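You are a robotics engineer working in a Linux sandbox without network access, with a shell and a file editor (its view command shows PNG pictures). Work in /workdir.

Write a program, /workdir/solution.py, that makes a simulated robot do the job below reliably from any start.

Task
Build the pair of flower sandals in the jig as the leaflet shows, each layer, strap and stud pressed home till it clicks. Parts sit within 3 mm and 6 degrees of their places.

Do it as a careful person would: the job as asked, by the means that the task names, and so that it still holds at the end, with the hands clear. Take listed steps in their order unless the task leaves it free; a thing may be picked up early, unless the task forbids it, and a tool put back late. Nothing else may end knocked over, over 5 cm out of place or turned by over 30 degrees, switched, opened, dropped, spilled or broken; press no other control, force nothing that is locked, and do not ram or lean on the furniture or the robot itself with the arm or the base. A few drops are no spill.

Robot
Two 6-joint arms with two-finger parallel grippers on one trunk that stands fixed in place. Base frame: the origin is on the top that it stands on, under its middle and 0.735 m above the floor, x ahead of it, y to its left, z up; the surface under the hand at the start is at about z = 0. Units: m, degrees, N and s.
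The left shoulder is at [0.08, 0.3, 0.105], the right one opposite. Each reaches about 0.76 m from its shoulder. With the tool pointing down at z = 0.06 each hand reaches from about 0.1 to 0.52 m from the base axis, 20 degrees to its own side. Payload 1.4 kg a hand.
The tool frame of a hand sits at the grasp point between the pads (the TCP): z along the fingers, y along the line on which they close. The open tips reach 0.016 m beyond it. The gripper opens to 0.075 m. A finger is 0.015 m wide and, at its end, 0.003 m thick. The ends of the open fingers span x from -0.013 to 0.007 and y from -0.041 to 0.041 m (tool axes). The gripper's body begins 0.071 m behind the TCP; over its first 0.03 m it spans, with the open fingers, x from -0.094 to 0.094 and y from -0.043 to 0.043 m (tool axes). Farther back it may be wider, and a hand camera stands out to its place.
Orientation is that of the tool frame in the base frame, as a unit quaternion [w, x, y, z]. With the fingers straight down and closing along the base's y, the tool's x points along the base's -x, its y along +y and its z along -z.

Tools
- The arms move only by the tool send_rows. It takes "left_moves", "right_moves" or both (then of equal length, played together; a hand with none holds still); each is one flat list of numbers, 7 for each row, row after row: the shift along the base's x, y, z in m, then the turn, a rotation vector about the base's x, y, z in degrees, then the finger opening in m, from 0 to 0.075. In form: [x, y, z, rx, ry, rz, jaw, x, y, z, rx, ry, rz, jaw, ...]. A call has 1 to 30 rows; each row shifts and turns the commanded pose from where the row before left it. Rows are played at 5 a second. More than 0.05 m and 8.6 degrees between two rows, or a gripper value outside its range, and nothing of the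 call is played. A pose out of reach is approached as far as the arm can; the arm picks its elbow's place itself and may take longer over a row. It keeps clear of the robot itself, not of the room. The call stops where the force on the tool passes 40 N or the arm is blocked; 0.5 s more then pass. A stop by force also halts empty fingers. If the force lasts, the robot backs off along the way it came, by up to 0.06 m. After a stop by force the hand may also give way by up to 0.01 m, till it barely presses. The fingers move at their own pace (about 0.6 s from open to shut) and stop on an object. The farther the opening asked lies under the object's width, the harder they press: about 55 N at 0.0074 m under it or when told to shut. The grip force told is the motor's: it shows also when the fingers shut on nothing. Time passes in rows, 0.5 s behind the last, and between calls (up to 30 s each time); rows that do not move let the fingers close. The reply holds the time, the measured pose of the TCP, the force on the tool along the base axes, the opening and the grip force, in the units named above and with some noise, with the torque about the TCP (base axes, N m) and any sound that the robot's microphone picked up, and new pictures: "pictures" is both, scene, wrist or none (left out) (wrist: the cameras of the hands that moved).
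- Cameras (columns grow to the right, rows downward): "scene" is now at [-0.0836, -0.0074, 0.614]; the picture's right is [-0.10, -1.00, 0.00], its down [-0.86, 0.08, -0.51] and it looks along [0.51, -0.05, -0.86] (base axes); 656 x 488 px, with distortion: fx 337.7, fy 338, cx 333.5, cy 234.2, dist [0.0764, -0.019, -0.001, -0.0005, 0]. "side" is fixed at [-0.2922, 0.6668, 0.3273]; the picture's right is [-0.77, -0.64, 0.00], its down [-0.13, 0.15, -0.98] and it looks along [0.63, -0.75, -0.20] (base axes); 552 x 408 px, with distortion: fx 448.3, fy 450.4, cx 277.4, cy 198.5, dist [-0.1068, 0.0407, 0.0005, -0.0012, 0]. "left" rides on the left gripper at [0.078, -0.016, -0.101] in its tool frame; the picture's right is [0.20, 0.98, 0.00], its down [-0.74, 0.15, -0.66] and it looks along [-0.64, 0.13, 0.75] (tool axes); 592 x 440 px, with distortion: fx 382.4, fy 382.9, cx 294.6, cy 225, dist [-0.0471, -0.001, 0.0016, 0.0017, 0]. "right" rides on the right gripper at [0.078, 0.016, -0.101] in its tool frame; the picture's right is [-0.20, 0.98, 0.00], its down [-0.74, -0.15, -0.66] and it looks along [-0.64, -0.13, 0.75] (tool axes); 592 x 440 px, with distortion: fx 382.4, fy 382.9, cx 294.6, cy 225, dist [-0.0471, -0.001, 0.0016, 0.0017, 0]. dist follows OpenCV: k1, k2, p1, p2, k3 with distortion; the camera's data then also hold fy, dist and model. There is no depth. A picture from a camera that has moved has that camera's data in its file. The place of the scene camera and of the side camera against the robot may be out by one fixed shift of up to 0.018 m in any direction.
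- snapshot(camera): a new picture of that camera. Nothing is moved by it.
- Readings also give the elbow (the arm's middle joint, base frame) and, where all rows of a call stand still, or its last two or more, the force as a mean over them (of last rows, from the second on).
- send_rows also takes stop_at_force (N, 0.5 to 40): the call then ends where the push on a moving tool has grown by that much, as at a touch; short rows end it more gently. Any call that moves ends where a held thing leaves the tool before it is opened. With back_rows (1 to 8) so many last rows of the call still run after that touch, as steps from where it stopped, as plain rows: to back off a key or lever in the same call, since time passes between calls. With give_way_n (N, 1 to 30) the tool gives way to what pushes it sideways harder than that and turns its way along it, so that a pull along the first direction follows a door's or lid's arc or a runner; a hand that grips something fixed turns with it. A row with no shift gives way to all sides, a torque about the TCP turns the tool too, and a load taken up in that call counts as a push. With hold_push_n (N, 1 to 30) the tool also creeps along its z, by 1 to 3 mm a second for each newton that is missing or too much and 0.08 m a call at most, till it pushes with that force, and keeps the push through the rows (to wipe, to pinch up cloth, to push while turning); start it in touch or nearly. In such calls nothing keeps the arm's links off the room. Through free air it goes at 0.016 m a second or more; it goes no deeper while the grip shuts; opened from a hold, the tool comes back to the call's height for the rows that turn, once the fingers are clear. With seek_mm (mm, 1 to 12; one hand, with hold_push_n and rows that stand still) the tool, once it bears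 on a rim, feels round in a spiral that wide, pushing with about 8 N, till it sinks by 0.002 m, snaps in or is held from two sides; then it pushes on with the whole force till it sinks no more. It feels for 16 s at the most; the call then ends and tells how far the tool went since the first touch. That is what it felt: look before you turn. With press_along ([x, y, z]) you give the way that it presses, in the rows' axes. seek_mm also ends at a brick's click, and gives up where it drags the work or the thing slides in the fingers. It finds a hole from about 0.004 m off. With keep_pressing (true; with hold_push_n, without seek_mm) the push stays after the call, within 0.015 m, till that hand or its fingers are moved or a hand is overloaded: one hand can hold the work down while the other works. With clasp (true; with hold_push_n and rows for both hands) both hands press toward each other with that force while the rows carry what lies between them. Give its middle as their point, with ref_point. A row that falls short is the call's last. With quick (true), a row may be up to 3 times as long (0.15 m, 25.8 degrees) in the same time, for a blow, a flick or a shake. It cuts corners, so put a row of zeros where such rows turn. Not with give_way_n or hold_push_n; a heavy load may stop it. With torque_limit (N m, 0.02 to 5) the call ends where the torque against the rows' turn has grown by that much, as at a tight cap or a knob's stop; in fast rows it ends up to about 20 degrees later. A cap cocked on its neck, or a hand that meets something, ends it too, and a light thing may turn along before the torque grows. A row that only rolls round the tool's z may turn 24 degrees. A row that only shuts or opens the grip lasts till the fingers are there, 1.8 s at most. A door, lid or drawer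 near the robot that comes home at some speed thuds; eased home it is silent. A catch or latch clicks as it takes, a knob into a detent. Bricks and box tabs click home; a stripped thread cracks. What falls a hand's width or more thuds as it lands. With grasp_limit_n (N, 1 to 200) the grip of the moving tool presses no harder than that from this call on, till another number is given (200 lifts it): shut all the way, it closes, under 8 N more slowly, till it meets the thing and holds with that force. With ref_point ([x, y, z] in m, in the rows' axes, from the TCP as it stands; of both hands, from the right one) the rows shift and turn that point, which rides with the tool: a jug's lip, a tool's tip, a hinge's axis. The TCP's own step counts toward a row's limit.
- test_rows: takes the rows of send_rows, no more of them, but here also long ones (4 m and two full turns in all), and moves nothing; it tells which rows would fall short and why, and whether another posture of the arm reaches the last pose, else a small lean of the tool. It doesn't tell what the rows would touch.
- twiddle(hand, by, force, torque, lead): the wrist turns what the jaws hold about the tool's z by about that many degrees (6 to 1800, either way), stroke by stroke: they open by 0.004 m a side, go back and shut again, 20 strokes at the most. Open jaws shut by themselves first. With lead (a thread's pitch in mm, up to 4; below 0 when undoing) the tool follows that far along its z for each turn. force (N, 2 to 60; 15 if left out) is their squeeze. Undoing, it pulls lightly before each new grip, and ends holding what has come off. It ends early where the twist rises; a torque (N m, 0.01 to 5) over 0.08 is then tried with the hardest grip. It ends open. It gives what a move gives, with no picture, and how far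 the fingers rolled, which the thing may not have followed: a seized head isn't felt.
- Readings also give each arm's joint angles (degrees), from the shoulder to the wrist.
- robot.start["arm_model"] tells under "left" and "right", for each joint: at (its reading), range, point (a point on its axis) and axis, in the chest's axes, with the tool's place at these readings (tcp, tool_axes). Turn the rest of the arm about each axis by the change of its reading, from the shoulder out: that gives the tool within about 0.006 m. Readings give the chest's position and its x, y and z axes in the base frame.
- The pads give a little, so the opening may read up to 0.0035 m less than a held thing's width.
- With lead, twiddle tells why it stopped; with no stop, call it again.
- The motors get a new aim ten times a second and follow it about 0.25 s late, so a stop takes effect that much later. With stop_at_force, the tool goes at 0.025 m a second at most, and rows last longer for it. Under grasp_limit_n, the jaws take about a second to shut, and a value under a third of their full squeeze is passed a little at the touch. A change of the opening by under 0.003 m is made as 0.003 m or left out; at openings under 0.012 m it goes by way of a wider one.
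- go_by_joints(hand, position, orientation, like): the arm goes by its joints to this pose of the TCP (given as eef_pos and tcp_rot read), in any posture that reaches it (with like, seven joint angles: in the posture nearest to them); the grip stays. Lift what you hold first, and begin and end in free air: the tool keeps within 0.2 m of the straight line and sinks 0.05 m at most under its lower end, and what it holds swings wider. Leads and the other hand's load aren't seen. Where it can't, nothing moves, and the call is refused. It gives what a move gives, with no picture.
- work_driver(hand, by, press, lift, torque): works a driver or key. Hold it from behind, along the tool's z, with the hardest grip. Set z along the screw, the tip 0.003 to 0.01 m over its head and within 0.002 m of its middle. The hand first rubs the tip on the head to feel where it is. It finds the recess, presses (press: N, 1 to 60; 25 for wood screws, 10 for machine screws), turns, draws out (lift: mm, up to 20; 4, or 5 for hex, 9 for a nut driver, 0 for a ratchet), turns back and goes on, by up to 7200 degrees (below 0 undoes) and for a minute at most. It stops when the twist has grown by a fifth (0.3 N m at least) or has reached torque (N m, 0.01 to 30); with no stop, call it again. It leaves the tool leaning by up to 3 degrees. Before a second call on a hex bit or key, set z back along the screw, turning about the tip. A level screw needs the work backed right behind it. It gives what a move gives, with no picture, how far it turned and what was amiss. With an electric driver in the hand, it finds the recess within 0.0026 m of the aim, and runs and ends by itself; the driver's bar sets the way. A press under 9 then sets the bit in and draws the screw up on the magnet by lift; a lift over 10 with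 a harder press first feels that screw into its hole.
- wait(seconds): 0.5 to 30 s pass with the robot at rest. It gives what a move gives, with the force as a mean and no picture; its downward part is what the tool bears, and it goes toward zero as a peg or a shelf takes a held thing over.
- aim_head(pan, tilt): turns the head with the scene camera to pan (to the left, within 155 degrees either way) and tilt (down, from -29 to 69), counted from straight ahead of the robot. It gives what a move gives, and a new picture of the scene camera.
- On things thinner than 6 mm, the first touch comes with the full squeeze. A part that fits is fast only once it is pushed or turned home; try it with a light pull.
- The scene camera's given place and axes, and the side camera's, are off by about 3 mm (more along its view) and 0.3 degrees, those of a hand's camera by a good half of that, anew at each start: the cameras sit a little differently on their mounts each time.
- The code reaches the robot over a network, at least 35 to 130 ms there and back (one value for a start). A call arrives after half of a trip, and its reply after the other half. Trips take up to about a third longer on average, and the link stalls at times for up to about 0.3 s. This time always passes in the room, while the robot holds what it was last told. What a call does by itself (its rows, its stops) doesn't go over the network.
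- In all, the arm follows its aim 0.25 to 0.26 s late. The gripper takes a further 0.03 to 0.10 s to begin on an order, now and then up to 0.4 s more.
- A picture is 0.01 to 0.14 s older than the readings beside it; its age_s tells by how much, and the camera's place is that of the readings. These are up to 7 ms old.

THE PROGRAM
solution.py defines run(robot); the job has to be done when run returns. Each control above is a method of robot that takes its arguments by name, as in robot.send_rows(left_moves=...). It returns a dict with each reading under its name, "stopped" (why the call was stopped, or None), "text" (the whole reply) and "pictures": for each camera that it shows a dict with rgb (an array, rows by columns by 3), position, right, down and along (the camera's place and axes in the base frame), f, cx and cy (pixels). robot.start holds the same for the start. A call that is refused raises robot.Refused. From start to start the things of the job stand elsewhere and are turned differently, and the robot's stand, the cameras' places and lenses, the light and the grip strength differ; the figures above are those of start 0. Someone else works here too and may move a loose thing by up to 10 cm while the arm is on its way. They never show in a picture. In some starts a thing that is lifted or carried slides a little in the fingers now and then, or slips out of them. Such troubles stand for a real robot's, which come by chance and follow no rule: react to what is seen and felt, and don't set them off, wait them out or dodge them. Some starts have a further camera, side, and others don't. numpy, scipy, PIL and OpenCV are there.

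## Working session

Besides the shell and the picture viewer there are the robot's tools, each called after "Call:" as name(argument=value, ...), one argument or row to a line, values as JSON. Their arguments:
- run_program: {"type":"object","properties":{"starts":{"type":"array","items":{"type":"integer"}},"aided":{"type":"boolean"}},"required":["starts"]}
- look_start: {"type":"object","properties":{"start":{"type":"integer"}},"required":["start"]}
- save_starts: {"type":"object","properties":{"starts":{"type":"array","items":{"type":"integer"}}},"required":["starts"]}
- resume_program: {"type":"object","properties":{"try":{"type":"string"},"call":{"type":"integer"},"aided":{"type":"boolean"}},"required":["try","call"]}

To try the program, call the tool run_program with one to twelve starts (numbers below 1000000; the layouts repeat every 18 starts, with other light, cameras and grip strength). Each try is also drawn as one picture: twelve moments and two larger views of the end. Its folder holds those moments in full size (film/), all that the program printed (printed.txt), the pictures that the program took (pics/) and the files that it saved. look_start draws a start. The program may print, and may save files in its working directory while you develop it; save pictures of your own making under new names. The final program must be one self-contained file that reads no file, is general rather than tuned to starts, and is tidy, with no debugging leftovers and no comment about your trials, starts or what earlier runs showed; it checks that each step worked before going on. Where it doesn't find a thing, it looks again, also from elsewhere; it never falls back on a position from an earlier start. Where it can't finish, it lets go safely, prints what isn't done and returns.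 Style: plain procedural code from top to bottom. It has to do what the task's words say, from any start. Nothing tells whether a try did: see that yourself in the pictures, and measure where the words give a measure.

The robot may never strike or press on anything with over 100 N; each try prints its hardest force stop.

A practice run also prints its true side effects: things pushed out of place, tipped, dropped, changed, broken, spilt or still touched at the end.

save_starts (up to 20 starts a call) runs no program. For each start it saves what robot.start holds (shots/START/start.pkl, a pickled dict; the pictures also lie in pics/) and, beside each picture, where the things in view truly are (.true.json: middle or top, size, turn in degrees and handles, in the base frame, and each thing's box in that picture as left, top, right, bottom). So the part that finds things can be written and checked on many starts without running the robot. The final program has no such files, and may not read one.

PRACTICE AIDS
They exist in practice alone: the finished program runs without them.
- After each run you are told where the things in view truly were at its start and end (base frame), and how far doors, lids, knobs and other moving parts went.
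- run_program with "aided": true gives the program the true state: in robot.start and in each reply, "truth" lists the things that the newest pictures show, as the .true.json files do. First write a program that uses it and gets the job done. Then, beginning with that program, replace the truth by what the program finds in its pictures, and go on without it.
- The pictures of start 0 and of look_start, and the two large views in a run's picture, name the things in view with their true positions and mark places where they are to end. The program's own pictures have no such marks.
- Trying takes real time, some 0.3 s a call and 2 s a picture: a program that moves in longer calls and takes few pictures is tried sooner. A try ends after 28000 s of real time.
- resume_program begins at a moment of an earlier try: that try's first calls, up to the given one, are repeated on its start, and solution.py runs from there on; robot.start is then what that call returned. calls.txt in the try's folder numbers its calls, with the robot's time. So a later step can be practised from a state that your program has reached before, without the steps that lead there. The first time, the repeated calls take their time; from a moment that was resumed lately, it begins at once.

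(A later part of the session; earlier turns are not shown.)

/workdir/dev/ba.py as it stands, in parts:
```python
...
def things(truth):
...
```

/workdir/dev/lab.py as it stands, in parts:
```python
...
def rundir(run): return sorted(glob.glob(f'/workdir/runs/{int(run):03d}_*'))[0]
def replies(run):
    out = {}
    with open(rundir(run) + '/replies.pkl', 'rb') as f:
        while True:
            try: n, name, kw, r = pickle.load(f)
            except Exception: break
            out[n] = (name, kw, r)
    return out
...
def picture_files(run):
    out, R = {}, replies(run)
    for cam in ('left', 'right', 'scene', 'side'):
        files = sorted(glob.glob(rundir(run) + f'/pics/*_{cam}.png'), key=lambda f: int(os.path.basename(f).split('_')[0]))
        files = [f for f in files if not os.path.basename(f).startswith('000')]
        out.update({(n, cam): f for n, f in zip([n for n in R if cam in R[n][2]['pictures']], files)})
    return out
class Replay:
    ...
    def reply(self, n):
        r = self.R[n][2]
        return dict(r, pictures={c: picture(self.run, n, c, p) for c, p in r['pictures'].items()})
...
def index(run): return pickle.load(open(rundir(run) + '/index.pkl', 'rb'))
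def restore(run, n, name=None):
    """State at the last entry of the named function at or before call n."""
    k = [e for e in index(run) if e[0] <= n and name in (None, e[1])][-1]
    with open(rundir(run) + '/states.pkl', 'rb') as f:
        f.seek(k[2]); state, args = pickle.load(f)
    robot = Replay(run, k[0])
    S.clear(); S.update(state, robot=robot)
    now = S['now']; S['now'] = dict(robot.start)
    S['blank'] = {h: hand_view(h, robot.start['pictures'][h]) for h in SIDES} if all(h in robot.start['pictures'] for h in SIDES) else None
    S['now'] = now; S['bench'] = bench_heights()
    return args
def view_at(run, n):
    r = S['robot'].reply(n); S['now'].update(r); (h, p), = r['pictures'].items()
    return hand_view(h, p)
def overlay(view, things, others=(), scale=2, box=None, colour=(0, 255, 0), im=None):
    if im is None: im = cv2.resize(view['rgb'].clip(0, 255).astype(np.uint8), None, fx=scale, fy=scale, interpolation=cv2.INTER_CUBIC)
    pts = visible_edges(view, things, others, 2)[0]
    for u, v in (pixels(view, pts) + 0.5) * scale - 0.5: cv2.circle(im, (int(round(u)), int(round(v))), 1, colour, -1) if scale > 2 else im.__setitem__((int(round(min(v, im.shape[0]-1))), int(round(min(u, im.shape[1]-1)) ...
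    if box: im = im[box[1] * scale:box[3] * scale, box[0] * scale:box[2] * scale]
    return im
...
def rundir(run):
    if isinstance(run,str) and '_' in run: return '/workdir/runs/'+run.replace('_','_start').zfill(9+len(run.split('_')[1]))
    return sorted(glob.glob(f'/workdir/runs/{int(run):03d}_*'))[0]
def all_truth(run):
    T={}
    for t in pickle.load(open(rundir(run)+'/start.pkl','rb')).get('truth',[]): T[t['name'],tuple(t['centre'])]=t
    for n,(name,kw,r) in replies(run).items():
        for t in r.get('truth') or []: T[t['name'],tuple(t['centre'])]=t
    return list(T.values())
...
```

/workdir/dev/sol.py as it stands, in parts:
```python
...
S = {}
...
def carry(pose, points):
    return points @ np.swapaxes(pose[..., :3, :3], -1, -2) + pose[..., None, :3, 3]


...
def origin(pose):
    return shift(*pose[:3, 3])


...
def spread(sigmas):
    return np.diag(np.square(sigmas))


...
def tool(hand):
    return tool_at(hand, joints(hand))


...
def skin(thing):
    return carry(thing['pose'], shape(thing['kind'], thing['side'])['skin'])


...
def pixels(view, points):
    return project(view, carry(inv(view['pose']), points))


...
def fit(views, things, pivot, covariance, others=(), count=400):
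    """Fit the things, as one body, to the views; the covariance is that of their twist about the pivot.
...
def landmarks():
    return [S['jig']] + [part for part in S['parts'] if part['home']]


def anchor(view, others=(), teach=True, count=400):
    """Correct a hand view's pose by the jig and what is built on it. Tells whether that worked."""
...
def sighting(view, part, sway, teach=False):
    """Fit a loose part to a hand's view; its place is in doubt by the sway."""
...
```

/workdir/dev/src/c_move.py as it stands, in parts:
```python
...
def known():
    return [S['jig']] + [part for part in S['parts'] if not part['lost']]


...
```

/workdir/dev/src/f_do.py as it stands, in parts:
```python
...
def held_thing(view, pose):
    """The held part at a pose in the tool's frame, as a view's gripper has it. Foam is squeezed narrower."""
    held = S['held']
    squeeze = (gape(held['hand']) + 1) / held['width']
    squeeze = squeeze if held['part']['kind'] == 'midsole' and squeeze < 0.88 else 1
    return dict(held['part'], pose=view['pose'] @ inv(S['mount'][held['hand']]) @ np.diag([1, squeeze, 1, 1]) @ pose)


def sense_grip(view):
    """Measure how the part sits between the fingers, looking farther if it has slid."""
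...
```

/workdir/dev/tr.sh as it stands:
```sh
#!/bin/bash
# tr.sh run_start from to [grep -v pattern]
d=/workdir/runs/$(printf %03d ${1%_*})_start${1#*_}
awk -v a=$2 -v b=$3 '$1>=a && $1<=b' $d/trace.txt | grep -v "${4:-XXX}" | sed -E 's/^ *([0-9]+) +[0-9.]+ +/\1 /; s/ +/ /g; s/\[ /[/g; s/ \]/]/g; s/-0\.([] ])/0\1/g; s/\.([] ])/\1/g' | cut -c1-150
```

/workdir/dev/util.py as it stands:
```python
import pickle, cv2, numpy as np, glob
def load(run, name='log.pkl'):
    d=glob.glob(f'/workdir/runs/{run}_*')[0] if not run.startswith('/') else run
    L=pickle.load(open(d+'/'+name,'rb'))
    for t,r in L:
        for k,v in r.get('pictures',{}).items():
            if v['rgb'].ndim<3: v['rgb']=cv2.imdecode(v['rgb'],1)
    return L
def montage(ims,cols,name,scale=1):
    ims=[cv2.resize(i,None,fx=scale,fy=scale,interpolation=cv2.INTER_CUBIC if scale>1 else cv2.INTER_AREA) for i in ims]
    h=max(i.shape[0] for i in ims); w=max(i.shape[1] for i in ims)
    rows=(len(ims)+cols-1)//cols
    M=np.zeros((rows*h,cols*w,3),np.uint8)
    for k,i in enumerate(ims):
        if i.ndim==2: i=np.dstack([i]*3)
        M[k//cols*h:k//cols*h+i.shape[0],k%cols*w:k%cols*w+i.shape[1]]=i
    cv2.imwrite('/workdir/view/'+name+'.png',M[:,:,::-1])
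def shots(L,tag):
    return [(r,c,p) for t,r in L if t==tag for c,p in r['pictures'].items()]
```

Call:
run_program(
  starts=[1,2,3,4,8,11],
  aided=true,
)

```text
start 1: the program ran to its end; ended at 1226 s after 786 calls; force stops 0; side effects: none; picture: runs/016_start1/film.png
truly, at the start (base frame, m): left tread sole middle [0.292, 0.129, 0.007], turned 169.0 degrees; heel cushion middle [0.603, 0.197, 0.007], turned 155.0 degrees; strap flower middle [0.415, -0.045, 0.003], turned -160.0 degrees; right tread sole middle [0.246, -0.194, 0.007], turned -9.0 degrees; heel cushion middle [0.48, 0.009, 0.007], turned 61.0 degrees; strap flower middle [0.404, -0.392, 0.003], turned -122.0 degrees; left midsole middle [0.465, 0.13, 0.009], turned 0.0 degrees; left footbed middle [0.291, 0.269, 0.016], turned -11.0 degrees; left toe strap middle [0.612, 0.259, 0.011], turned -17.0 degrees; left instep strap middle [0.46, 0.293, 0.011], turned -91.0 degrees; flower stud middle [0.162, -0.03, 0.006], turned 35.0 degrees; right midsole middle [0.423, -0.22, 0.009], turned -7.0 degrees; right footbed middle [0.21, -0.327, 0.016], turned 15.0 degrees; right toe strap middle [0.472, -0.43, 0.011], turned 19.0 degrees; right instep strap middle [0.465, -0.117, 0.011], turned -5.0 degrees; flower stud middle [0.505, 0.215, 0.006], turned -41.0 degrees
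truly, at the end (base frame, m): left tread sole middle [0.304, 0.006, 0.021], turned 0.0 degrees; heel cushion middle [0.256, 0.007, 0.036], turned -154.0 degrees; strap flower middle [0.332, 0.006, 0.075], turned -144.0 degrees; right tread sole middle [0.304, -0.084, 0.021], turned 1.0 degrees; heel cushion middle [0.256, -0.086, 0.036], turned -29.0 degrees; strap flower middle [0.331, -0.084, 0.075], turned -143.0 degrees; left midsole middle [0.304, 0.006, 0.031], turned 0.0 degrees; left footbed middle [0.304, 0.006, 0.039], turned 0.0 degrees; left toe strap middle [0.332, 0.005, 0.06], turned -1.0 degrees; left instep strap middle [0.289, 0.008, 0.059], turned 0.0 degrees; flower stud middle [0.332, -0.084, 0.084], turned -41.0 degrees; right midsole middle [0.304, -0.084, 0.031], turned 1.0 degrees; right footbed middle [0.304, -0.085, 0.039], turned 1.0 degrees; right toe strap middle [0.332, -0.084, 0.06], turned 0.0 degrees; right instep strap middle [0.289, -0.087, 0.059], turned 0.0 degrees; flower stud middle [0.332, 0.005, 0.084], turned -132.0 degrees
the right arm has no free way
the right midsole is not where it was
the jig cannot be made out
Both sandals are built.

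start 2: the program ran to its end; ended at 1414 s after 918 calls; force stops 0; side effects: none; picture: runs/016_start2/film.png
truly, at the start (base frame, m): left tread sole middle [0.292, -0.177, 0.007], turned 163.0 degrees; heel cushion middle [0.181, -0.289, 0.007], turned 167.0 degrees; strap flower middle [0.459, -0.645, 0.003], turned 169.0 degrees; right tread sole middle [0.146, -0.495, 0.007], turned -24.0 degrees; heel cushion middle [0.581, -0.592, 0.007], turned 34.0 degrees; strap flower middle [0.496, -0.263, 0.003], turned -177.0 degrees; left midsole middle [0.465, -0.17, 0.009], turned 0.0 degrees; left footbed middle [0.245, -0.035, 0.016], turned -18.0 degrees; left toe strap middle [0.432, -0.062, 0.011], turned 76.0 degrees; left instep strap middle [0.491, -0.325, 0.011], turned -73.0 degrees; flower stud middle [0.311, -0.527, 0.006], turned -158.0 degrees; right midsole middle [0.461, -0.507, 0.009], turned 3.0 degrees; right footbed middle [0.269, -0.62, 0.016], turned -3.0 degrees; right toe strap middle [0.407, -0.707, 0.011], turned 179.0 degrees; right instep strap middle [0.326, -0.729, 0.011], turned -172.0 degrees; flower stud middle [0.556, -0.049, 0.006], turned 75.0 degrees
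truly, at the end (base frame, m): left tread sole middle [0.306, -0.294, 0.021], turned -1.0 degrees; heel cushion middle [0.257, -0.293, 0.036], turned -165.0 degrees; strap flower middle [0.332, -0.385, 0.075], turned 72.0 degrees; right tread sole middle [0.305, -0.385, 0.021], turned 0.0 degrees; heel cushion middle [0.257, -0.384, 0.036], turned 4.0 degrees; strap flower middle [0.333, -0.295, 0.075], turned -66.0 degrees; left midsole middle [0.306, -0.294, 0.031], turned -1.0 degrees; left footbed middle [0.306, -0.294, 0.039], turned -1.0 degrees; left toe strap middle [0.333, -0.295, 0.06], turned -1.0 degrees; left instep strap middle [0.29, -0.292, 0.059], turned -1.0 degrees; flower stud middle [0.333, -0.385, 0.084], turned 51.0 degrees; right midsole middle [0.305, -0.385, 0.031], turned 0.0 degrees; right footbed middle [0.305, -0.385, 0.039], turned 0.0 degrees; right toe strap middle [0.333, -0.385, 0.06], turned 0.0 degrees; right instep strap middle [0.29, -0.387, 0.059], turned 0.0 degrees; flower stud middle [0.333, -0.295, 0.084], turned -70.0 degrees
the right tread is not where it was
the right toe strap is not where it was
the left instep strap slipped out of the fingers
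the left stud does not sit right
Both sandals are built.

start 3: the program ran to its end; ended at 1658 s after 1028 calls; force stops 0; side effects: none; picture: runs/016_start3/film.png
truly, at the start (base frame, m): left tread sole middle [0.046, -0.156, 0.007], turned -151.0 degrees; heel cushion middle [0.483, 0.108, 0.007], turned -47.0 degrees; strap flower middle [0.447, -0.1, 0.003], turned -138.0 degrees; right tread sole middle [0.222, -0.355, 0.007], turned 6.0 degrees; heel cushion middle [0.391, -0.098, 0.007], turned 91.0 degrees; strap flower middle [0.472, -0.486, 0.003], turned 17.0 degrees; left midsole middle [0.411, -0.012, 0.009], turned 1.0 degrees; left footbed middle [0.17, -0.004, 0.016], turned -9.0 degrees; left toe strap middle [0.366, 0.112, 0.024], turned 25.0 degrees; left instep strap middle [0.205, 0.088, 0.011], turned 73.0 degrees; flower stud middle [0.377, -0.277, 0.006], turned -42.0 degrees; right midsole middle [0.412, -0.353, 0.009], turned -8.0 degrees; right footbed middle [0.23, -0.498, 0.016], turned 2.0 degrees; right toe strap middle [0.372, -0.447, 0.011], turned 109.0 degrees; flower stud middle [0.303, -0.052, 0.006], turned -110.0 degrees; cemented insole middle [0.43, 0.269, 0.014], turned -90.0 degrees
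truly, at the end (base frame, m): left tread sole middle [0.256, -0.143, 0.021], turned 0.0 degrees; heel cushion middle [0.208, -0.142, 0.036], turned -121.0 degrees; strap flower middle [0.283, -0.144, 0.075], turned 81.0 degrees; right tread sole middle [0.254, -0.233, 0.021], turned 2.0 degrees; heel cushion middle [0.205, -0.236, 0.036], turned 4.0 degrees; strap flower middle [0.281, -0.231, 0.075], turned 147.0 degrees; left midsole middle [0.256, -0.143, 0.031], turned 0.0 degrees; left footbed middle [0.256, -0.143, 0.039], turned 0.0 degrees; left toe strap middle [0.283, -0.143, 0.06], turned 0.0 degrees; left instep strap middle [0.24, -0.141, 0.059], turned 0.0 degrees; flower stud middle [0.281, -0.232, 0.084], turned -55.0 degrees; right midsole middle [0.254, -0.233, 0.031], turned 3.0 degrees; right footbed middle [0.254, -0.233, 0.039], turned 3.0 degrees; right toe strap middle [0.281, -0.232, 0.06], turned 2.0 degrees; right instep strap middle [0.239, -0.237, 0.059], turned 3.0 degrees; flower stud middle [0.283, -0.143, 0.084], turned 136.0 degrees
the right tread is not where it was
the left flower is not where it was
the left stud does not sit right
the left stud is not where it was
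the left stud does not click
the left stud is not where it was
the left stud does not sit right
the left stud does not click
the left stud is not where it was
Both sandals are built.

start 4: the program ran to its end; ended at 1114 s after 724 calls; force stops 0; side effects: none; picture: runs/016_start4/film.png
truly, at the start (base frame, m): left tread sole middle [0.134, -0.001, 0.007], turned -131.0 degrees; heel cushion middle [0.431, -0.163, 0.007], turned 69.0 degrees; strap flower middle [0.427, -0.237, 0.003], turned 153.0 degrees; right tread sole middle [0.222, -0.317, 0.007], turned 0.0 degrees; heel cushion middle [0.245, 0.014, 0.007], turned 44.0 degrees; strap flower middle [0.534, -0.412, 0.003], turned -133.0 degrees; left midsole middle [0.41, 0.029, 0.009], turned -5.0 degrees; left footbed middle [0.181, 0.169, 0.016], turned -15.0 degrees; left toe strap middle [0.389, 0.191, 0.011], turned -5.0 degrees; left instep strap middle [0.502, 0.142, 0.011], turned 16.0 degrees; flower stud middle [0.442, 0.131, 0.006], turned 174.0 degrees; right midsole middle [0.396, -0.31, 0.009], turned 1.0 degrees; right footbed middle [0.235, -0.41, 0.016], turned 0.0 degrees; right toe strap middle [0.317, -0.523, 0.011], turned 37.0 degrees; right instep strap middle [0.438, -0.456, 0.011], turned 15.0 degrees; flower stud middle [0.377, -0.129, 0.006], turned -134.0 degrees
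truly, at the end (base frame, m): left tread sole middle [0.255, -0.094, 0.021], turned 0.0 degrees; heel cushion middle [0.206, -0.186, 0.036], turned 100.0 degrees; strap flower middle [0.283, -0.095, 0.075], turned -143.0 degrees; right tread sole middle [0.255, -0.185, 0.021], turned 1.0 degrees; heel cushion middle [0.207, -0.094, 0.036], turned 116.0 degrees; strap flower middle [0.283, -0.185, 0.075], turned -145.0 degrees; left midsole middle [0.255, -0.094, 0.031], turned 0.0 degrees; left footbed middle [0.255, -0.094, 0.039], turned 0.0 degrees; left toe strap middle [0.282, -0.095, 0.06], turned -1.0 degrees; left instep strap middle [0.239, -0.092, 0.059], turned -1.0 degrees; flower stud middle [0.282, -0.095, 0.084], turned 113.0 degrees; right midsole middle [0.255, -0.185, 0.031], turned 1.0 degrees; right footbed middle [0.255, -0.185, 0.039], turned 0.0 degrees; right toe strap middle [0.282, -0.185, 0.06], turned 0.0 degrees; right instep strap middle [0.239, -0.187, 0.059], turned 0.0 degrees; flower stud middle [0.282, -0.185, 0.084], turned -150.0 degrees
Both sandals are built.

start 8: the program ran to its end; ended at 1199 s after 734 calls; force stops 0; side effects: none; picture: runs/016_start8/film.png
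truly, at the start (base frame, m): left tread sole middle [0.159, 0.084, 0.007], turned 45.0 degrees; heel cushion middle [0.437, 0.206, 0.007], turned 36.0 degrees; strap flower middle [0.504, -0.048, 0.003], turned 170.0 degrees; right tread sole middle [0.141, -0.137, 0.007], turned 147.0 degrees; heel cushion middle [0.589, -0.354, 0.007], turned -109.0 degrees; strap flower middle [0.478, -0.102, 0.003], turned -92.0 degrees; left midsole middle [0.465, 0.13, 0.009], turned 0.0 degrees; left footbed middle [0.321, 0.278, 0.016], turned -23.0 degrees; left toe strap middle [0.297, 0.123, 0.011], turned 176.0 degrees; left instep strap middle [0.549, 0.198, 0.011], turned -85.0 degrees; flower stud middle [0.51, 0.005, 0.006], turned 153.0 degrees; right midsole middle [0.437, -0.213, 0.009], turned 0.0 degrees; right footbed middle [0.203, -0.337, 0.016], turned 14.0 degrees; right toe strap middle [0.373, -0.298, 0.011], turned 21.0 degrees; right instep strap middle [0.482, -0.298, 0.011], turned 166.0 degrees; flower stud middle [0.45, 0.015, 0.006], turned 46.0 degrees
truly, at the end (base frame, m): left tread sole middle [0.305, 0.006, 0.021], turned 1.0 degrees; heel cushion middle [0.257, 0.006, 0.036], turned 78.0 degrees; strap flower middle [0.332, 0.006, 0.075], turned 145.0 degrees; right tread sole middle [0.304, -0.084, 0.021], turned 2.0 degrees; heel cushion middle [0.255, -0.085, 0.036], turned 32.0 degrees; strap flower middle [0.332, -0.083, 0.075], turned -71.0 degrees; left midsole middle [0.305, 0.006, 0.031], turned 0.0 degrees; left footbed middle [0.305, 0.006, 0.039], turned 1.0 degrees; left toe strap middle [0.333, 0.006, 0.06], turned 1.0 degrees; left instep strap middle [0.29, 0.008, 0.059], turned 1.0 degrees; flower stud middle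 [0.332, -0.083, 0.084], turned 157.0 degrees; right midsole middle [0.304, -0.084, 0.031], turned 2.0 degrees; right footbed middle [0.304, -0.084, 0.039], turned 2.0 degrees; right toe strap middle [0.332, -0.083, 0.06], turned 1.0 degrees; right instep strap middle [0.289, -0.087, 0.059], turned 2.0 degrees; flower stud middle [0.333, 0.006, 0.084], turned 62.0 degrees
the left tread is not where it was
the right footbed slipped out of the fingers
Both sandals are built.

start 11: the program ran to its end; ended at 1211 s after 760 calls; force stops 0; side effects: none; picture: runs/016_start11/film.png
truly, at the start (base frame, m): left tread sole middle [0.25, -0.158, 0.007], turned 1.0 degrees; heel cushion middle [0.463, -0.321, 0.007], turned -30.0 degrees; strap flower middle [0.458, 0.006, 0.003], turned 73.0 degrees; right tread sole middle [0.281, -0.495, 0.007], turned -159.0 degrees; heel cushion middle [0.613, -0.633, 0.007], turned 155.0 degrees; strap flower middle [0.438, -0.372, 0.003], turned -92.0 degrees; left midsole middle [0.465, -0.17, 0.009], turned 0.0 degrees; left footbed middle [0.285, -0.07, 0.016], turned 0.0 degrees; left toe strap middle [0.466, -0.082, 0.011], turned -20.0 degrees; left instep strap middle [0.104, -0.008, 0.011], turned -100.0 degrees; flower stud middle [0.367, 0.031, 0.006], turned 57.0 degrees; right midsole middle [0.437, -0.481, 0.009], turned -92.0 degrees; right footbed middle [0.25, -0.627, 0.016], turned -9.0 degrees; right toe strap middle [0.449, -0.613, 0.011], turned -90.0 degrees; right instep strap middle [0.337, -0.727, 0.011], turned -172.0 degrees; flower stud middle [0.35, -0.165, 0.006], turned -10.0 degrees
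truly, at the end (base frame, m): left tread sole middle [0.305, -0.294, 0.021], turned -1.0 degrees; heel cushion middle [0.256, -0.292, 0.036], turned -136.0 degrees; strap flower middle [0.333, -0.295, 0.075], turned -2.0 degrees; right tread sole middle [0.305, -0.386, 0.021], turned 0.0 degrees; heel cushion middle [0.256, -0.386, 0.036], turned -117.0 degrees; strap flower middle [0.332, -0.386, 0.075], turned -143.0 degrees; left midsole middle [0.305, -0.294, 0.031], turned -2.0 degrees; left footbed middle [0.305, -0.294, 0.039], turned -2.0 degrees; left toe strap middle [0.332, -0.295, 0.06], turned -2.0 degrees; left instep strap middle [0.289, -0.291, 0.059], turned -1.0 degrees; flower stud middle [0.367, 0.031, 0.006], turned 57.0 degrees; right midsole middle [0.305, -0.386, 0.031], turned 0.0 degrees; right footbed middle [0.305, -0.386, 0.039], turned 0.0 degrees; right toe strap middle [0.332, -0.386, 0.06], turned 0.0 degrees; right instep strap middle [0.289, -0.388, 0.059], turned 0.0 degrees; flower stud middle [0.35, -0.165, 0.006], turned -10.0 degrees
the right toe strap is not where it was
the right arm did not get there: stopped in row 4 (right hand): the arm was blocked; the commanded pose is now the measured one
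the right arm did not get there: out of reach
the left stud is not where it was
the left stud is not where it was
the left stud is not where it was
the left stud is not where it was
the left stud is not where it was
the left stud is not where it was
the left stud is not where it was
the left stud is not where it was
giving up
Not done: left stud, right stud
```

```bash
cd /workdir/dev; for s in 1 2 3 4 8 11; do echo "== $s $(tail -1 ../runs/016_start$s/trace.txt)"; ./tr.sh 16_$s 0 9999 | grep "TROUBLE\|!! s" | cut -c1-110; done; ./tr.sh 16_11 690 730 "travel\|plan \|fingers\| go \|deliver" | head -50
```

```text
== 1  786 1225.8 cpu 71.189229658 wall 1069.7979180812836
57 TROUBLE travel the right arm has no free way
173 TROUBLE locate the right midsole is not where it was
570 TROUBLE aim_at_seat the jig cannot be made out
== 2  918 1414.5 cpu 80.639531361 wall 1195.2369549274445
127 TROUBLE locate the right tread is not where it was
221 !! stopped in row 6 (right hand): it sank and bears again, or is held from two sides; the commanded pose i
459 TROUBLE locate the right toe strap is not where it was
555 !! stopped in row 4 (right hand): the held thing left the tool; the commanded pose is now the measured one
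555 TROUBLE go the left instep strap slipped out of the fingers
848 TROUBLE seat the left stud does not sit right
== 3 1028 1658.5 cpu 89.728580531 wall 1456.9369177818298
114 TROUBLE locate the right tread is not where it was
658 TROUBLE locate the left flower is not where it was
763 TROUBLE seat the left stud does not sit right
769 TROUBLE locate the left stud is not where it was
849 TROUBLE seat the left stud does not click
855 TROUBLE locate the left stud is not where it was
893 TROUBLE seat the left stud does not sit right
959 TROUBLE seat the left stud does not click
965 TROUBLE locate the left stud is not where it was
== 4  724 1113.6 cpu 69.74070928 wall 992.5869147777557
== 8  734 1199.0 cpu 74.178810421 wall 1013.730361700058
88 TROUBLE locate the left tread is not where it was
351 !! stopped in row 9 (right hand): the held thing left the tool; the commanded pose is now the measured one
351 TROUBLE travel the right footbed slipped out of the fingers
== 11  760 1211.0 cpu 74.616532977 wall 1003.3219692707062
426 TROUBLE locate the right toe strap is not where it was
583 !! stopped in row 4 (right hand): the arm was blocked; the commanded pose is now the measured one None 
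583 TROUBLE go the right arm did not get there: stopped in row 4 (right hand): the arm was blocked; the comman
588 TROUBLE travel the right arm did not get there: out of reach
694 TROUBLE locate the left stud is not where it was
702 TROUBLE locate the left stud is not where it was
712 TROUBLE locate the left stud is not where it was
720 TROUBLE locate the left stud is not where it was
728 TROUBLE locate the left stud is not where it was
738 TROUBLE locate the left stud is not where it was
747 TROUBLE locate the left stud is not where it was
757 TROUBLE locate the left stud is not where it was
690 fit jig 14 q=0.71 n=577 [-0.3 -0.2 0.5 0 0 0.1]
690 fit tread 6 q=0.75 n=298 [0 0 0.1 0 -0.1 0.1]
690 fit flower 1 q=0.79 n=110 [-0.8 -0.1 0.7 -0.3 0.8 0.3]
690 inspect True clicked False truth [332 -386 75] yaw -143.0 tilt 0 z [0.072, 0.078] | mine [339 -385.6 71.7]
690 fit_part left stud
690 pick left stud right grip [0.7 -1.3 17.5 0 0 -60] seating True
694 fit stud 1 q=0.34 n=44 [-1.5 -1.5 0 0 0 -0.2]
694 TROUBLE locate the left stud is not where it was
694 back_off
695 fit_part left stud
695 search left stud
695 survey array(29, 3)
698 identify 0.0s
698 left stud [61.6 373.5 0 0 0 -0.7]
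698 right stud [46.1 177.1 0 0 0 0.4]
698 pick left stud right grip [0.7 -1.3 17.5 0 0 -60] seating True
702 fit stud 1 q=0.34 n=44 [1.2 -1.5 0.1 0 0 -0.5]
702 TROUBLE locate the left stud is not where it was
702 back_off
703 fit_part left stud
703 search left stud
703 survey array(29, 3)
707 identify 0.0s
707 left stud [62.6 374.7 0 0 0 -0.7]
707 right stud [46.1 177.1 0 0 0 0.4]
707 pick left stud right grip [0.7 -1.3 17.5 0 0 -60] seating True
712 fit stud 1 q=0.23 n=44 [0.3 -2.9 0.1 0 0 0.3]
712 TROUBLE locate the left stud is not where it was
712 back_off
713 fit_part left stud
713 search left stud
713 survey array(29, 3)
716 identify 0.0s
716 left stud [62 374.7 0 0 0 -0.3]
716 right stud [46.1 177.1 0 0 0 0.4]
716 pick left stud right grip [0.7 -1.3 17.5 0 0 -60] seating True
720 fit stud 1 q=0.20 n=44 [0.5 -2.7 0 0 0 0.2]
720 TROUBLE locate the left stud is not where it was
720 back_off
721 fit_part left stud
721 search left stud
721 survey array(29, 3)
724 identify 0.1s
724 left stud [61.3 373.5 0 0 0 -0.4]
724 right stud [46.1 177.1 0 0 0 0.4]
724 pick left stud right grip [0.7 -1.3 17.5 0 0 -60] seating True
728 fit stud 1 q=0.34 n=44 [1.6 -1.4 0 0 0 -0.1]
728 TROUBLE locate the left stud is not where it was
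728 back_off
729 fit_part left stud
```

```bash
cd /workdir/dev; cat >> lab.py <<'E'
def crop(v,things,s=4,w=60,h=50,others=()):
    u=pixels(v,skin(things[0])).mean(0).astype(int); x0,y0=int(np.clip(u[0]-w,0,592-2*w)),int(np.clip(u[1]-h,0,440-2*h))
    return overlay(v,things,others,scale=s,box=(x0,y0,x0+2*w,y0+2*h))
def truths(run,n,word):
    return [(np.round(np.array(t['centre'])*1000).astype(int).tolist(),t['yaw'],t['tilt']) for t in Replay(run).R[n][2].get('truth') or [] if word in t['name']]
def show(run,n,s=4,w=60,h=50):
    """Overlay of what the function that took picture n made of it."""
    names=[e for e in index(run) if e[0]==n-1 and e[1] in('locate','inspect','aim_at_seat')]
    if not names:
        restore(run,n,'deliver'); v=view_at(run,n); sense_grip(v); return crop(v,[held_thing(v,S['held']['pose'])],s,w,h)
    name=names[-1][1]; a=restore(run,n-1,name); v=view_at(run,n)
    if name=='aim_at_seat':
        sense_grip(v); th=held_thing(v,S['held']['pose']); im=crop(v,[th],s,w,h); return im
    part=a[1]
    if name=='locate': f=sighting(v,part,5)
    else:
        anchor(v,[part],False); f=fit([v],[part],origin(part['pose']),spread((1.5,1.5,1.5,1.5,1.5,3)),landmarks())
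    return crop(v,[dict(part,pose=f['motion']@part['pose'])],s,w,h,[t for t in known() if t is not part])
E
cat > q7.py <<'E'
from lab import *
ims=[]
for a in sys.argv[4:]:
    run,n=a.split(':'); ims.append(show(run,int(n),int(sys.argv[1]),int(sys.argv[2]),int(int(sys.argv[2])*0.8)))
montage(ims,int(sys.argv[3]),'a',1)
E
./tr.sh 16_3 735 770 "travel\|plan \|fingers\| go \|deliver\|fit jig\|fit tread"; ./tr.sh 16_2 822 848 "travel\|plan \|fingers\| go \|deliver\|fit jig\|fit tread"; python q7.py 5 45 3 16_11:694 16_11:720 16_3:763 16_3:769 16_2:848 16_3:658 >/dev/null
```

```text
735 fit stud 1 q=0.73 n=15 [-0.9 0 0.1 0 0.2 0]
735 fit stud 1 q=0.87 n=15 [-1.7 -0.2 1.4 -0.1 1.2 0]
735 aim [-1 1.5 -7.1 -0.7 -0.4 0.4] slip [1.6 -0.2 -1.4 0.1 1.2 0]
737 fit stud 1 q=0.87 n=15 [-0.1 0 0.3 0 0 0]
737 aim [-0.1 0.2 -8 -0.2 -0.3 -0.2] slip [1.8 -0.3 -1.6 0.1 1.1 0]
742 push 5 [28 48.9 100] F [1.2 0.2 9] w 12.2
745 fit stud 1 q=0.87 n=15 [0 -0.1 0 0 -0.1 0]
745 aim [-0.7 -0.9 -9.7 0 0.6 0.1] slip [1.7 -0.3 -1.4 0.1 1 0]
749 fit stud 1 q=0.93 n=15 [-0.1 0 0 0 0.2 0]
749 aim [-0.3 0 -8 0 -0.4 -0.5] slip [1.7 -0.2 -1.4 0.1 1.4 0]
754 push 5 [27.6 48.3 99.8] F [1.8 0.5 9.3] w 12.2
755 push 8 [28.3 46.9 99.5] F [1.4 1.1 10.2] w 12.2
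756 push 10 [28.2 47.1 99.4] F [0.3 -0.4 10.5] w 12.2
757 push 16 [27.9 47.4 98.1] F [-0.6 -0.8 16.2] w 12.2
758 push 22 [26.6 48.7 92.7] F [0.7 -0.9 19.8] w 12.2
759 fit stud 1 q=0.42 n=19 [-1.9 -0.2 -0.8 0 0.3 0]
759 fit stud 1 q=0.50 n=16 [-0.3 -0.4 -1.6 0.2 0.6 0]
759 aim [1.6 -2.1 1.6 -4 -1 0.4] slip [1.9 -0.6 0.2 -0.1 1.7 0]
763 fit stud 1 q=0.48 n=44 [1.3 -2.4 1.3 0.2 0.1 0]
763 inspect False clicked False truth [251 -80 7] yaw -169.0 tilt 103 z [-0.004, 0.018] | mine [296.8 -156 79.5]
763 TROUBLE seat the left stud does not sit right
763 back_off
765 fit_part left stud
765 pick left stud right grip [1.5 0 17.5 0 0 0] seating True
769 fit stud 1 q=0.48 n=44 [-0.3 0.4 -0.6 0.4 0.4 -0.3]
769 TROUBLE locate the left stud is not where it was
769 back_off
770 fit_part left stud
770 search left stud
770 survey array(32, 3)
822 fit stud 1 q=0.95 n=44 [0.3 -1.3 0 0 0 -0.1]
822 located [101 220.9 0 0 0 99] truth [405 -119 6] yaw 176.0 tilt 0 z [0.0, 0.013] | mine [406 -111.6 0]
829 fit stud 1 q=1.00 n=17 [1.1 0 0 -0.1 -0.1 0]
829 seat [0 0 0 0 0 -135]
829 insert [0 0 0 0 0 -135]
833 fit stud 1 q=0.67 n=18 [1 -0.1 0.6 -0.1 -0.5 0]
833 fit stud 1 q=1.00 n=21 [-1 -0.5 4.3 0.4 4.5 -0.2]
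833 aim [2.9 4.1 -14.7 -4.4 0.9 0] slip [1 0 -4.3 -2.6 3.7 0.2]
835 fit stud 1 q=0.95 n=22 [-0.1 0 0.2 0 0.2 0]
835 aim [-0.3 0.1 -8.4 -0.2 -0.1 -0.1] slip [1.1 0 -4.5 -2.8 3.9 0.2]
840 push 5 [29 47.1 101.2] F [2.1 -1.2 5.8] w 12.9
841 push 10 [29.6 47.8 100.6] F [-0.6 -0.6 11.3] w 12.9
842 push 16 [29.7 48.9 98.5] F [-0.1 0.5 13.4] w 12.9
843 push 22 [31 50.6 93.2] F [-0.4 -1.2 21] w 12.8
844 fit stud 1 q=0.60 n=20 [-1.9 -0.2 -0.9 0 0.1 0.1]
844 fit stud 1 q=0.69 n=16 [-4.6 -0.9 2.3 0 -3.6 0.3]
844 aim [-0.7 -2.3 7.3 1.9 0.5 0.5] slip [5.8 1.7 -6.6 -0.9 0.6 -0.2]
848 fit stud 1 q=0.59 n=29 [-1 3.7 -1.5 -0.3 -0.1 0.1]
848 inspect False clicked False truth [332 -288 87] yaw -49.0 tilt 41 z [0.076, 0.098] | mine [331.7 -284.3 76.7]
848 TROUBLE seat the left stud does not sit right
848 back_off
```

View /workdir/view/a.png

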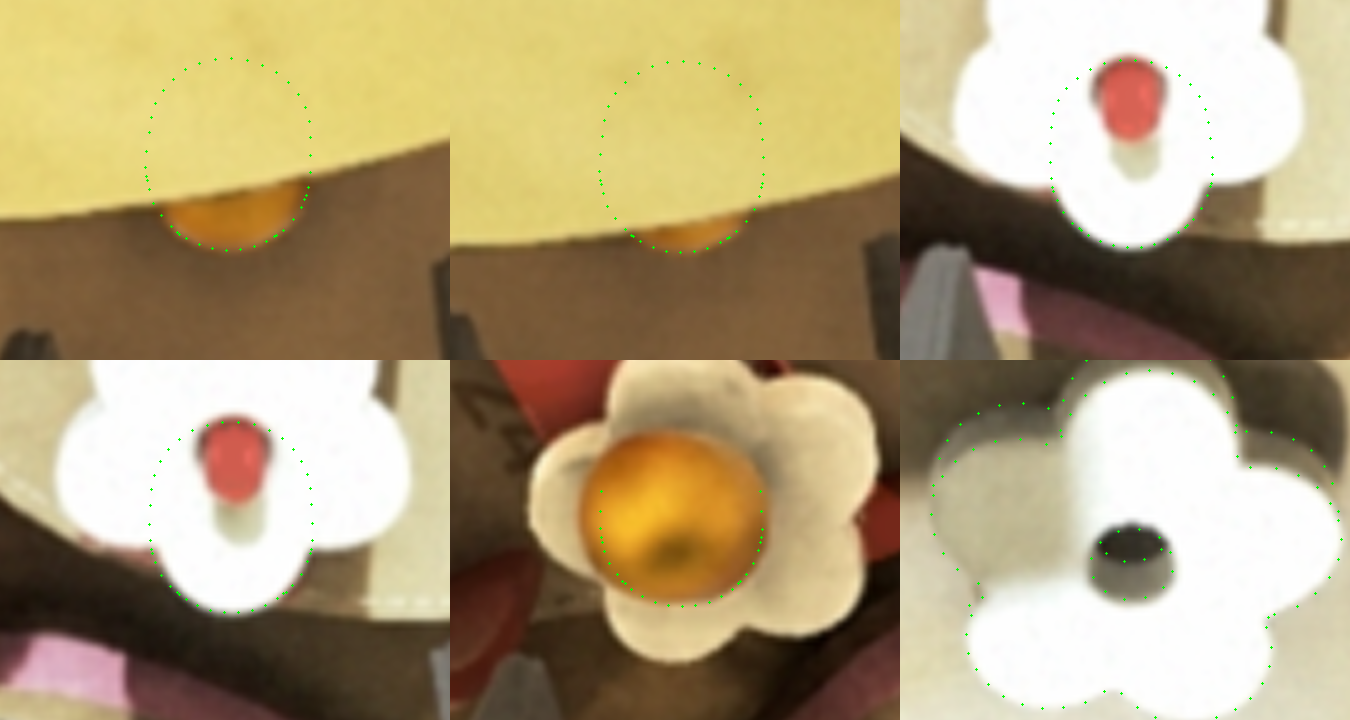

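```bash
cd /workdir/dev; cat > q8.py <<'E'
from lab import *
R=Replay('16_11')
ims=[R.start['pictures']['scene']['rgb'],R.reply(694)['pictures']['right']['rgb']]
ns=[n for n in R.R if 695<n<700 and R.R[n][1].get('pictures')]
ims+=[list(R.reply(n)['pictures'].values())[0]['rgb'] for n in ns][:2]
montage(ims,2,'a',1)
print({t['name'] for t in all_truth('16_11')})
for s in (1,2,3,4,8,11):
    print(s,{(t['name'],tuple(t['centre']),tuple(t['size']),t['yaw']) for t in all_truth(f'16_{s}') if not any(w in t['name'] for w in('tread','cushion','flower','midsole','footbed','strap'))})
E
python q8.py
```

```text
{'heel cushion', 'left instep strap', 'left midsole', 'left footbed', 'flower stud', 'right midsole', 'right toe strap', 'right tread sole', 'right footbed', 'left toe strap', 'strap flower', 'right instep strap', 'left tread sole'}
1 set()
2 set()
3 {('cemented insole', (0.43, 0.269, 0.014), (0.143, 0.059, 0.004), -90.0), ('leaflet', (0.59, -0.193, 0.133), (0.42, 0.193, 0.265), -90.0), ('drilled last', (0.26, 0.241, 0.052), (0.145, 0.06, 0.063), 0.0)}
4 set()
8 set()
11 set()
```

View /workdir/view/a.png

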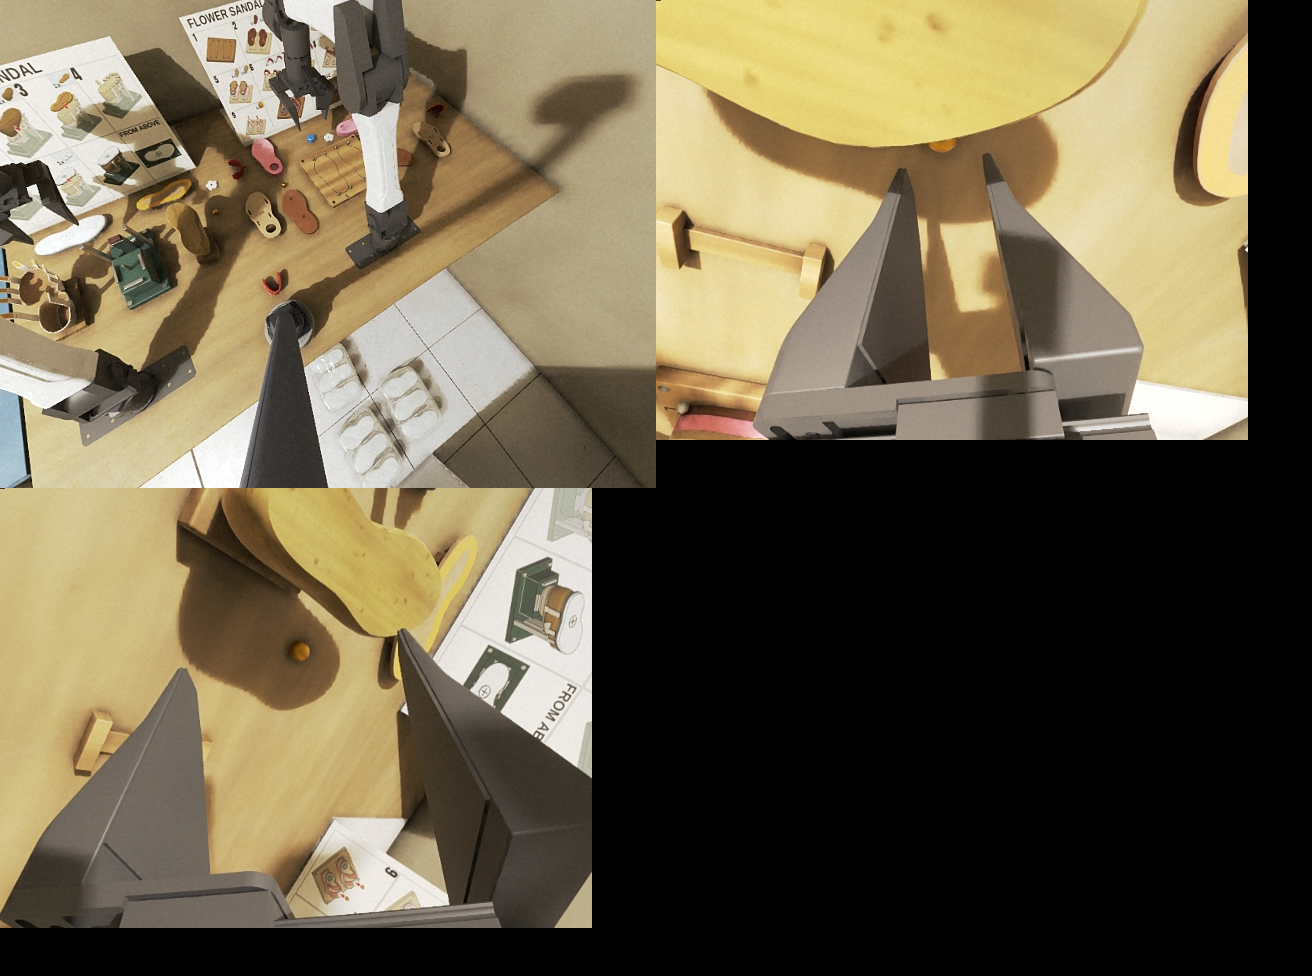

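```bash
cd /workdir/dev; cat > q9.py <<'E'
from lab import *
W={'tread':'tread','flower':'strap flower'}
for run in sys.argv[1:]:
    R=replies(run); idx=index(run); last=None; out=[]
    off=None
    with open(rundir(run)+'/states.pkl','rb') as f:
      for n,name,pos in idx:
        if name not in('aim_at_seat','deliver'): continue
        f.seek(pos); st,_=pickle.load(f); S.clear(); S.update(st); h=S['held']
        m=n+(name!='deliver')
        if not h or not R[m][1].get('pictures'): continue
        S['now'].update(R[m][2]); T=tool(h['hand']); part=h['part']
        mine=(T@inv(h['grip']))
        c=[t for t in R[m][2].get('truth') or [] if W.get(part['kind'],part['kind']) in t['name']]
        if not c: continue
        t=min(c,key=lambda t:norm(carry(S['base'],np.array([t['centre']])*1000)[0]-mine[:3,3]))
        p=carry(S['base'],np.array([t['centre']])*1000)[0]
        key=(part['name'],h['gripped'])
        if key!=last: out.append([key,[]]); last=key
        out[-1][1].append((m,p,T,t['tilt'],t['yaw'],mine))
    cal=[e[1]-e[5][:3,3] for k,E in out for e in E if 'cushion' in k[0] or 'flower' in k[0]]
    off=np.median(cal,0)*(1,1,0)
    for k,E in out:
        rel=np.array([carry(inv(e[5]),(e[1]-off)[None])[0] for e in E]); tilt=np.array([e[3] for e in E])
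        big=np.abs(rel-rel[0]).max()>2.7
        if 'stud' in k[0] or big: print(run,k[0],' '.join(f"{e[0]}:{np.round(r).astype(int)}t{e[3]}".replace('  ',' ').replace('[ ','[') for e,r in list(zip(E,rel))[:6]))
E
python q9.py 15_0 16_1 16_2 16_3 16_4 16_8 16_11
```

```text
15_0 left midsole 188:[-2 0 7]t1 191:[1 -1 8]t2 195:[1 0 7]t1 199:[1 0 8]t1 203:[0 -1 8]t1 212:[2 0 8]t1
15_0 right midsole 272:[-3 0 10]t2 275:[2 -2 9]t2 277:[2 -2 10]t2 285:[1 -1 10]t2 289:[1 -1 10]t3
15_0 left toe strap 532:[1 1 17]t90 552:[-3 2 20]t91
15_0 right toe strap 598:[2 3 17]t92 614:[1 1 24]t91
15_0 right toe strap 657:[-3 2 17]t0 660:[0 0 19]t1 664:[-2 1 18]t1 667:[0 -1 18]t2 671:[-1 1 18]t2
15_0 left flower 794:[-3 -3 0]t0 814:[-1 1 3]t0 817:[0 0 3]t2 821:[0 -1 4]t2 825:[0 0 3]t1
15_0 right flower 844:[-2 -1 3]t0 847:[-1 2 3]t0 851:[-1 1 2]t1
15_0 left stud 879:[-9 -9 5]t0 882:[-2 -4 8]t0 886:[-2 -4 8]t0
15_0 right stud 909:[-1 1 7]t0 912:[0 -1 7]t0 915:[-1 0 7]t1 918:[0 -1 7]t2
16_1 right midsole 188:[-2 -1 10]t2 191:[1 -1 9]t2 195:[1 -2 9]t0
16_1 left footbed 313:[1 -2 2]t0 316:[1 0 4]t0 320:[1 0 3]t0 322:[2 1 3]t0
16_1 right toe strap 462:[3 2 18]t0 465:[0 -1 19]t0 469:[-1 -1 19]t0 477:[0 0 19]t0 480:[0 -1 19]t0
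16_1 right flower 717:[0 3 3]t0 720:[0 1 4]t1 722:[1 -1 4]t0
16_1 left stud 742:[-1 -3 6]t0 745:[0 0 6]t1 747:[-1 0 6]t0
16_1 right stud 770:[0 -1 6]t0 773:[-2 -2 6]t1 775:[-2 -1 5]t1
16_2 right midsole 205:[-3 -1 8]t2 208:[0 0 8]t2 212:[-1 1 7]t0 215:[-1 1 7]t0
16_2 right toe strap 429:[1 1 17]t91 447:[1 2 21]t91 473:[-1 -1 19]t91 492:[-1 0 19]t91
16_2 left stud 811:[-2 1 6]t0
16_2 left stud 829:[1 1 6]t0 833:[1 0 6]t0 835:[1 0 6]t4 844:[-1 -1 11]t37
16_2 left stud 861:[0 -2 9]t41 864:[0 -1 9]t39 866:[0 -2 9]t39 875:[0 -3 12]t31
16_2 right stud 899:[1 2 6]t0 902:[1 0 6]t1 906:[0 -1 6]t1 908:[0 -1 6]t1
16_3 left cushion 215:[-1 -3 6]t0 218:[1 1 7]t1 222:[1 0 8]t1 226:[1 -1 8]t0 230:[1 -1 7]t1
16_3 right footbed 321:[2 3 3]t0 324:[1 1 4]t0 326:[1 -1 4]t1
16_3 right toe strap 484:[0 3 20]t91 501:[-2 -1 19]t0 504:[0 1 20]t0 507:[0 0 20]t0
16_3 left instep strap 530:[0 1 17]t90 549:[0 0 20]t90 565:[1 -1 17]t0 568:[0 -1 19]t1 571:[0 0 19]t1 573:[1 -1 18]t1
16_3 right instep strap 616:[2 2 15]t91 636:[-2 -1 18]t0 639:[0 1 19]t1 642:[0 0 19]t0
16_3 right flower 703:[1 2 3]t0 706:[-1 -1 4]t1 709:[0 -1 4]t0
16_3 left stud 728:[1 0 6]t0 731:[1 0 6]t0 735:[2 -1 7]t1 737:[1 0 7]t1 745:[1 0 7]t1 749:[1 0 7]t1
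16_3 left stud 796:[0 -3 7]t102 799:[0 -4 6]t102 802:[0 -4 7]t103 806:[0 -4 7]t107 809:[0 -4 7]t109 817:[0 -5 6]t109
16_3 left stud 871:[1 -2 7]t123 874:[0 -2 8]t123 876:[1 -2 8]t123 880:[1 -3 7]t117 889:[0 -2 9]t117
16_3 left stud 920:[1 3 8]t89 923:[0 3 8]t88 926:[0 4 8]t89 928:[0 3 8]t89 932:[0 4 8]t89 943:[0 4 10]t90
16_3 left stud 981:[1 1 7]t0 984:[0 0 8]t0 988:[0 0 7]t1
16_3 right stud 1011:[1 2 7]t0 1014:[1 0 6]t0 1017:[0 1 6]t1
16_4 left stud 675:[0 -1 6]t0 678:[1 -1 6]t1 682:[2 0 6]t0
16_4 right stud 706:[0 1 7]t0 709:[-1 0 7]t1 713:[0 -1 7]t1
16_8 left stud 659:[0 -1 5]t0 662:[-1 0 7]t1 664:[0 0 6]t1
16_8 right stud 689:[-3 1 7]t0 707:[0 0 6]t0 711:[-1 -1 6]t0 715:[-1 1 6]t2 719:[-1 0 6]t2 722:[-1 0 6]t2
16_11 left midsole 151:[-3 0 7]t1 154:[-1 0 8]t2 156:[0 -1 8]t0 158:[0 0 8]t0 162:[0 0 8]t0
16_11 right midsole 184:[-2 0 9]t2 187:[1 -2 9]t2 189:[2 -1 8]t1
16_11 right cushion 239:[-3 4 7]t1 256:[1 0 7]t0 259:[0 0 8]t1 263:[-1 -1 8]t1
16_11 left instep strap 541:[-2 2 18]t0 544:[1 -1 18]t0 548:[0 -1 18]t0 550:[0 -1 19]t0
```

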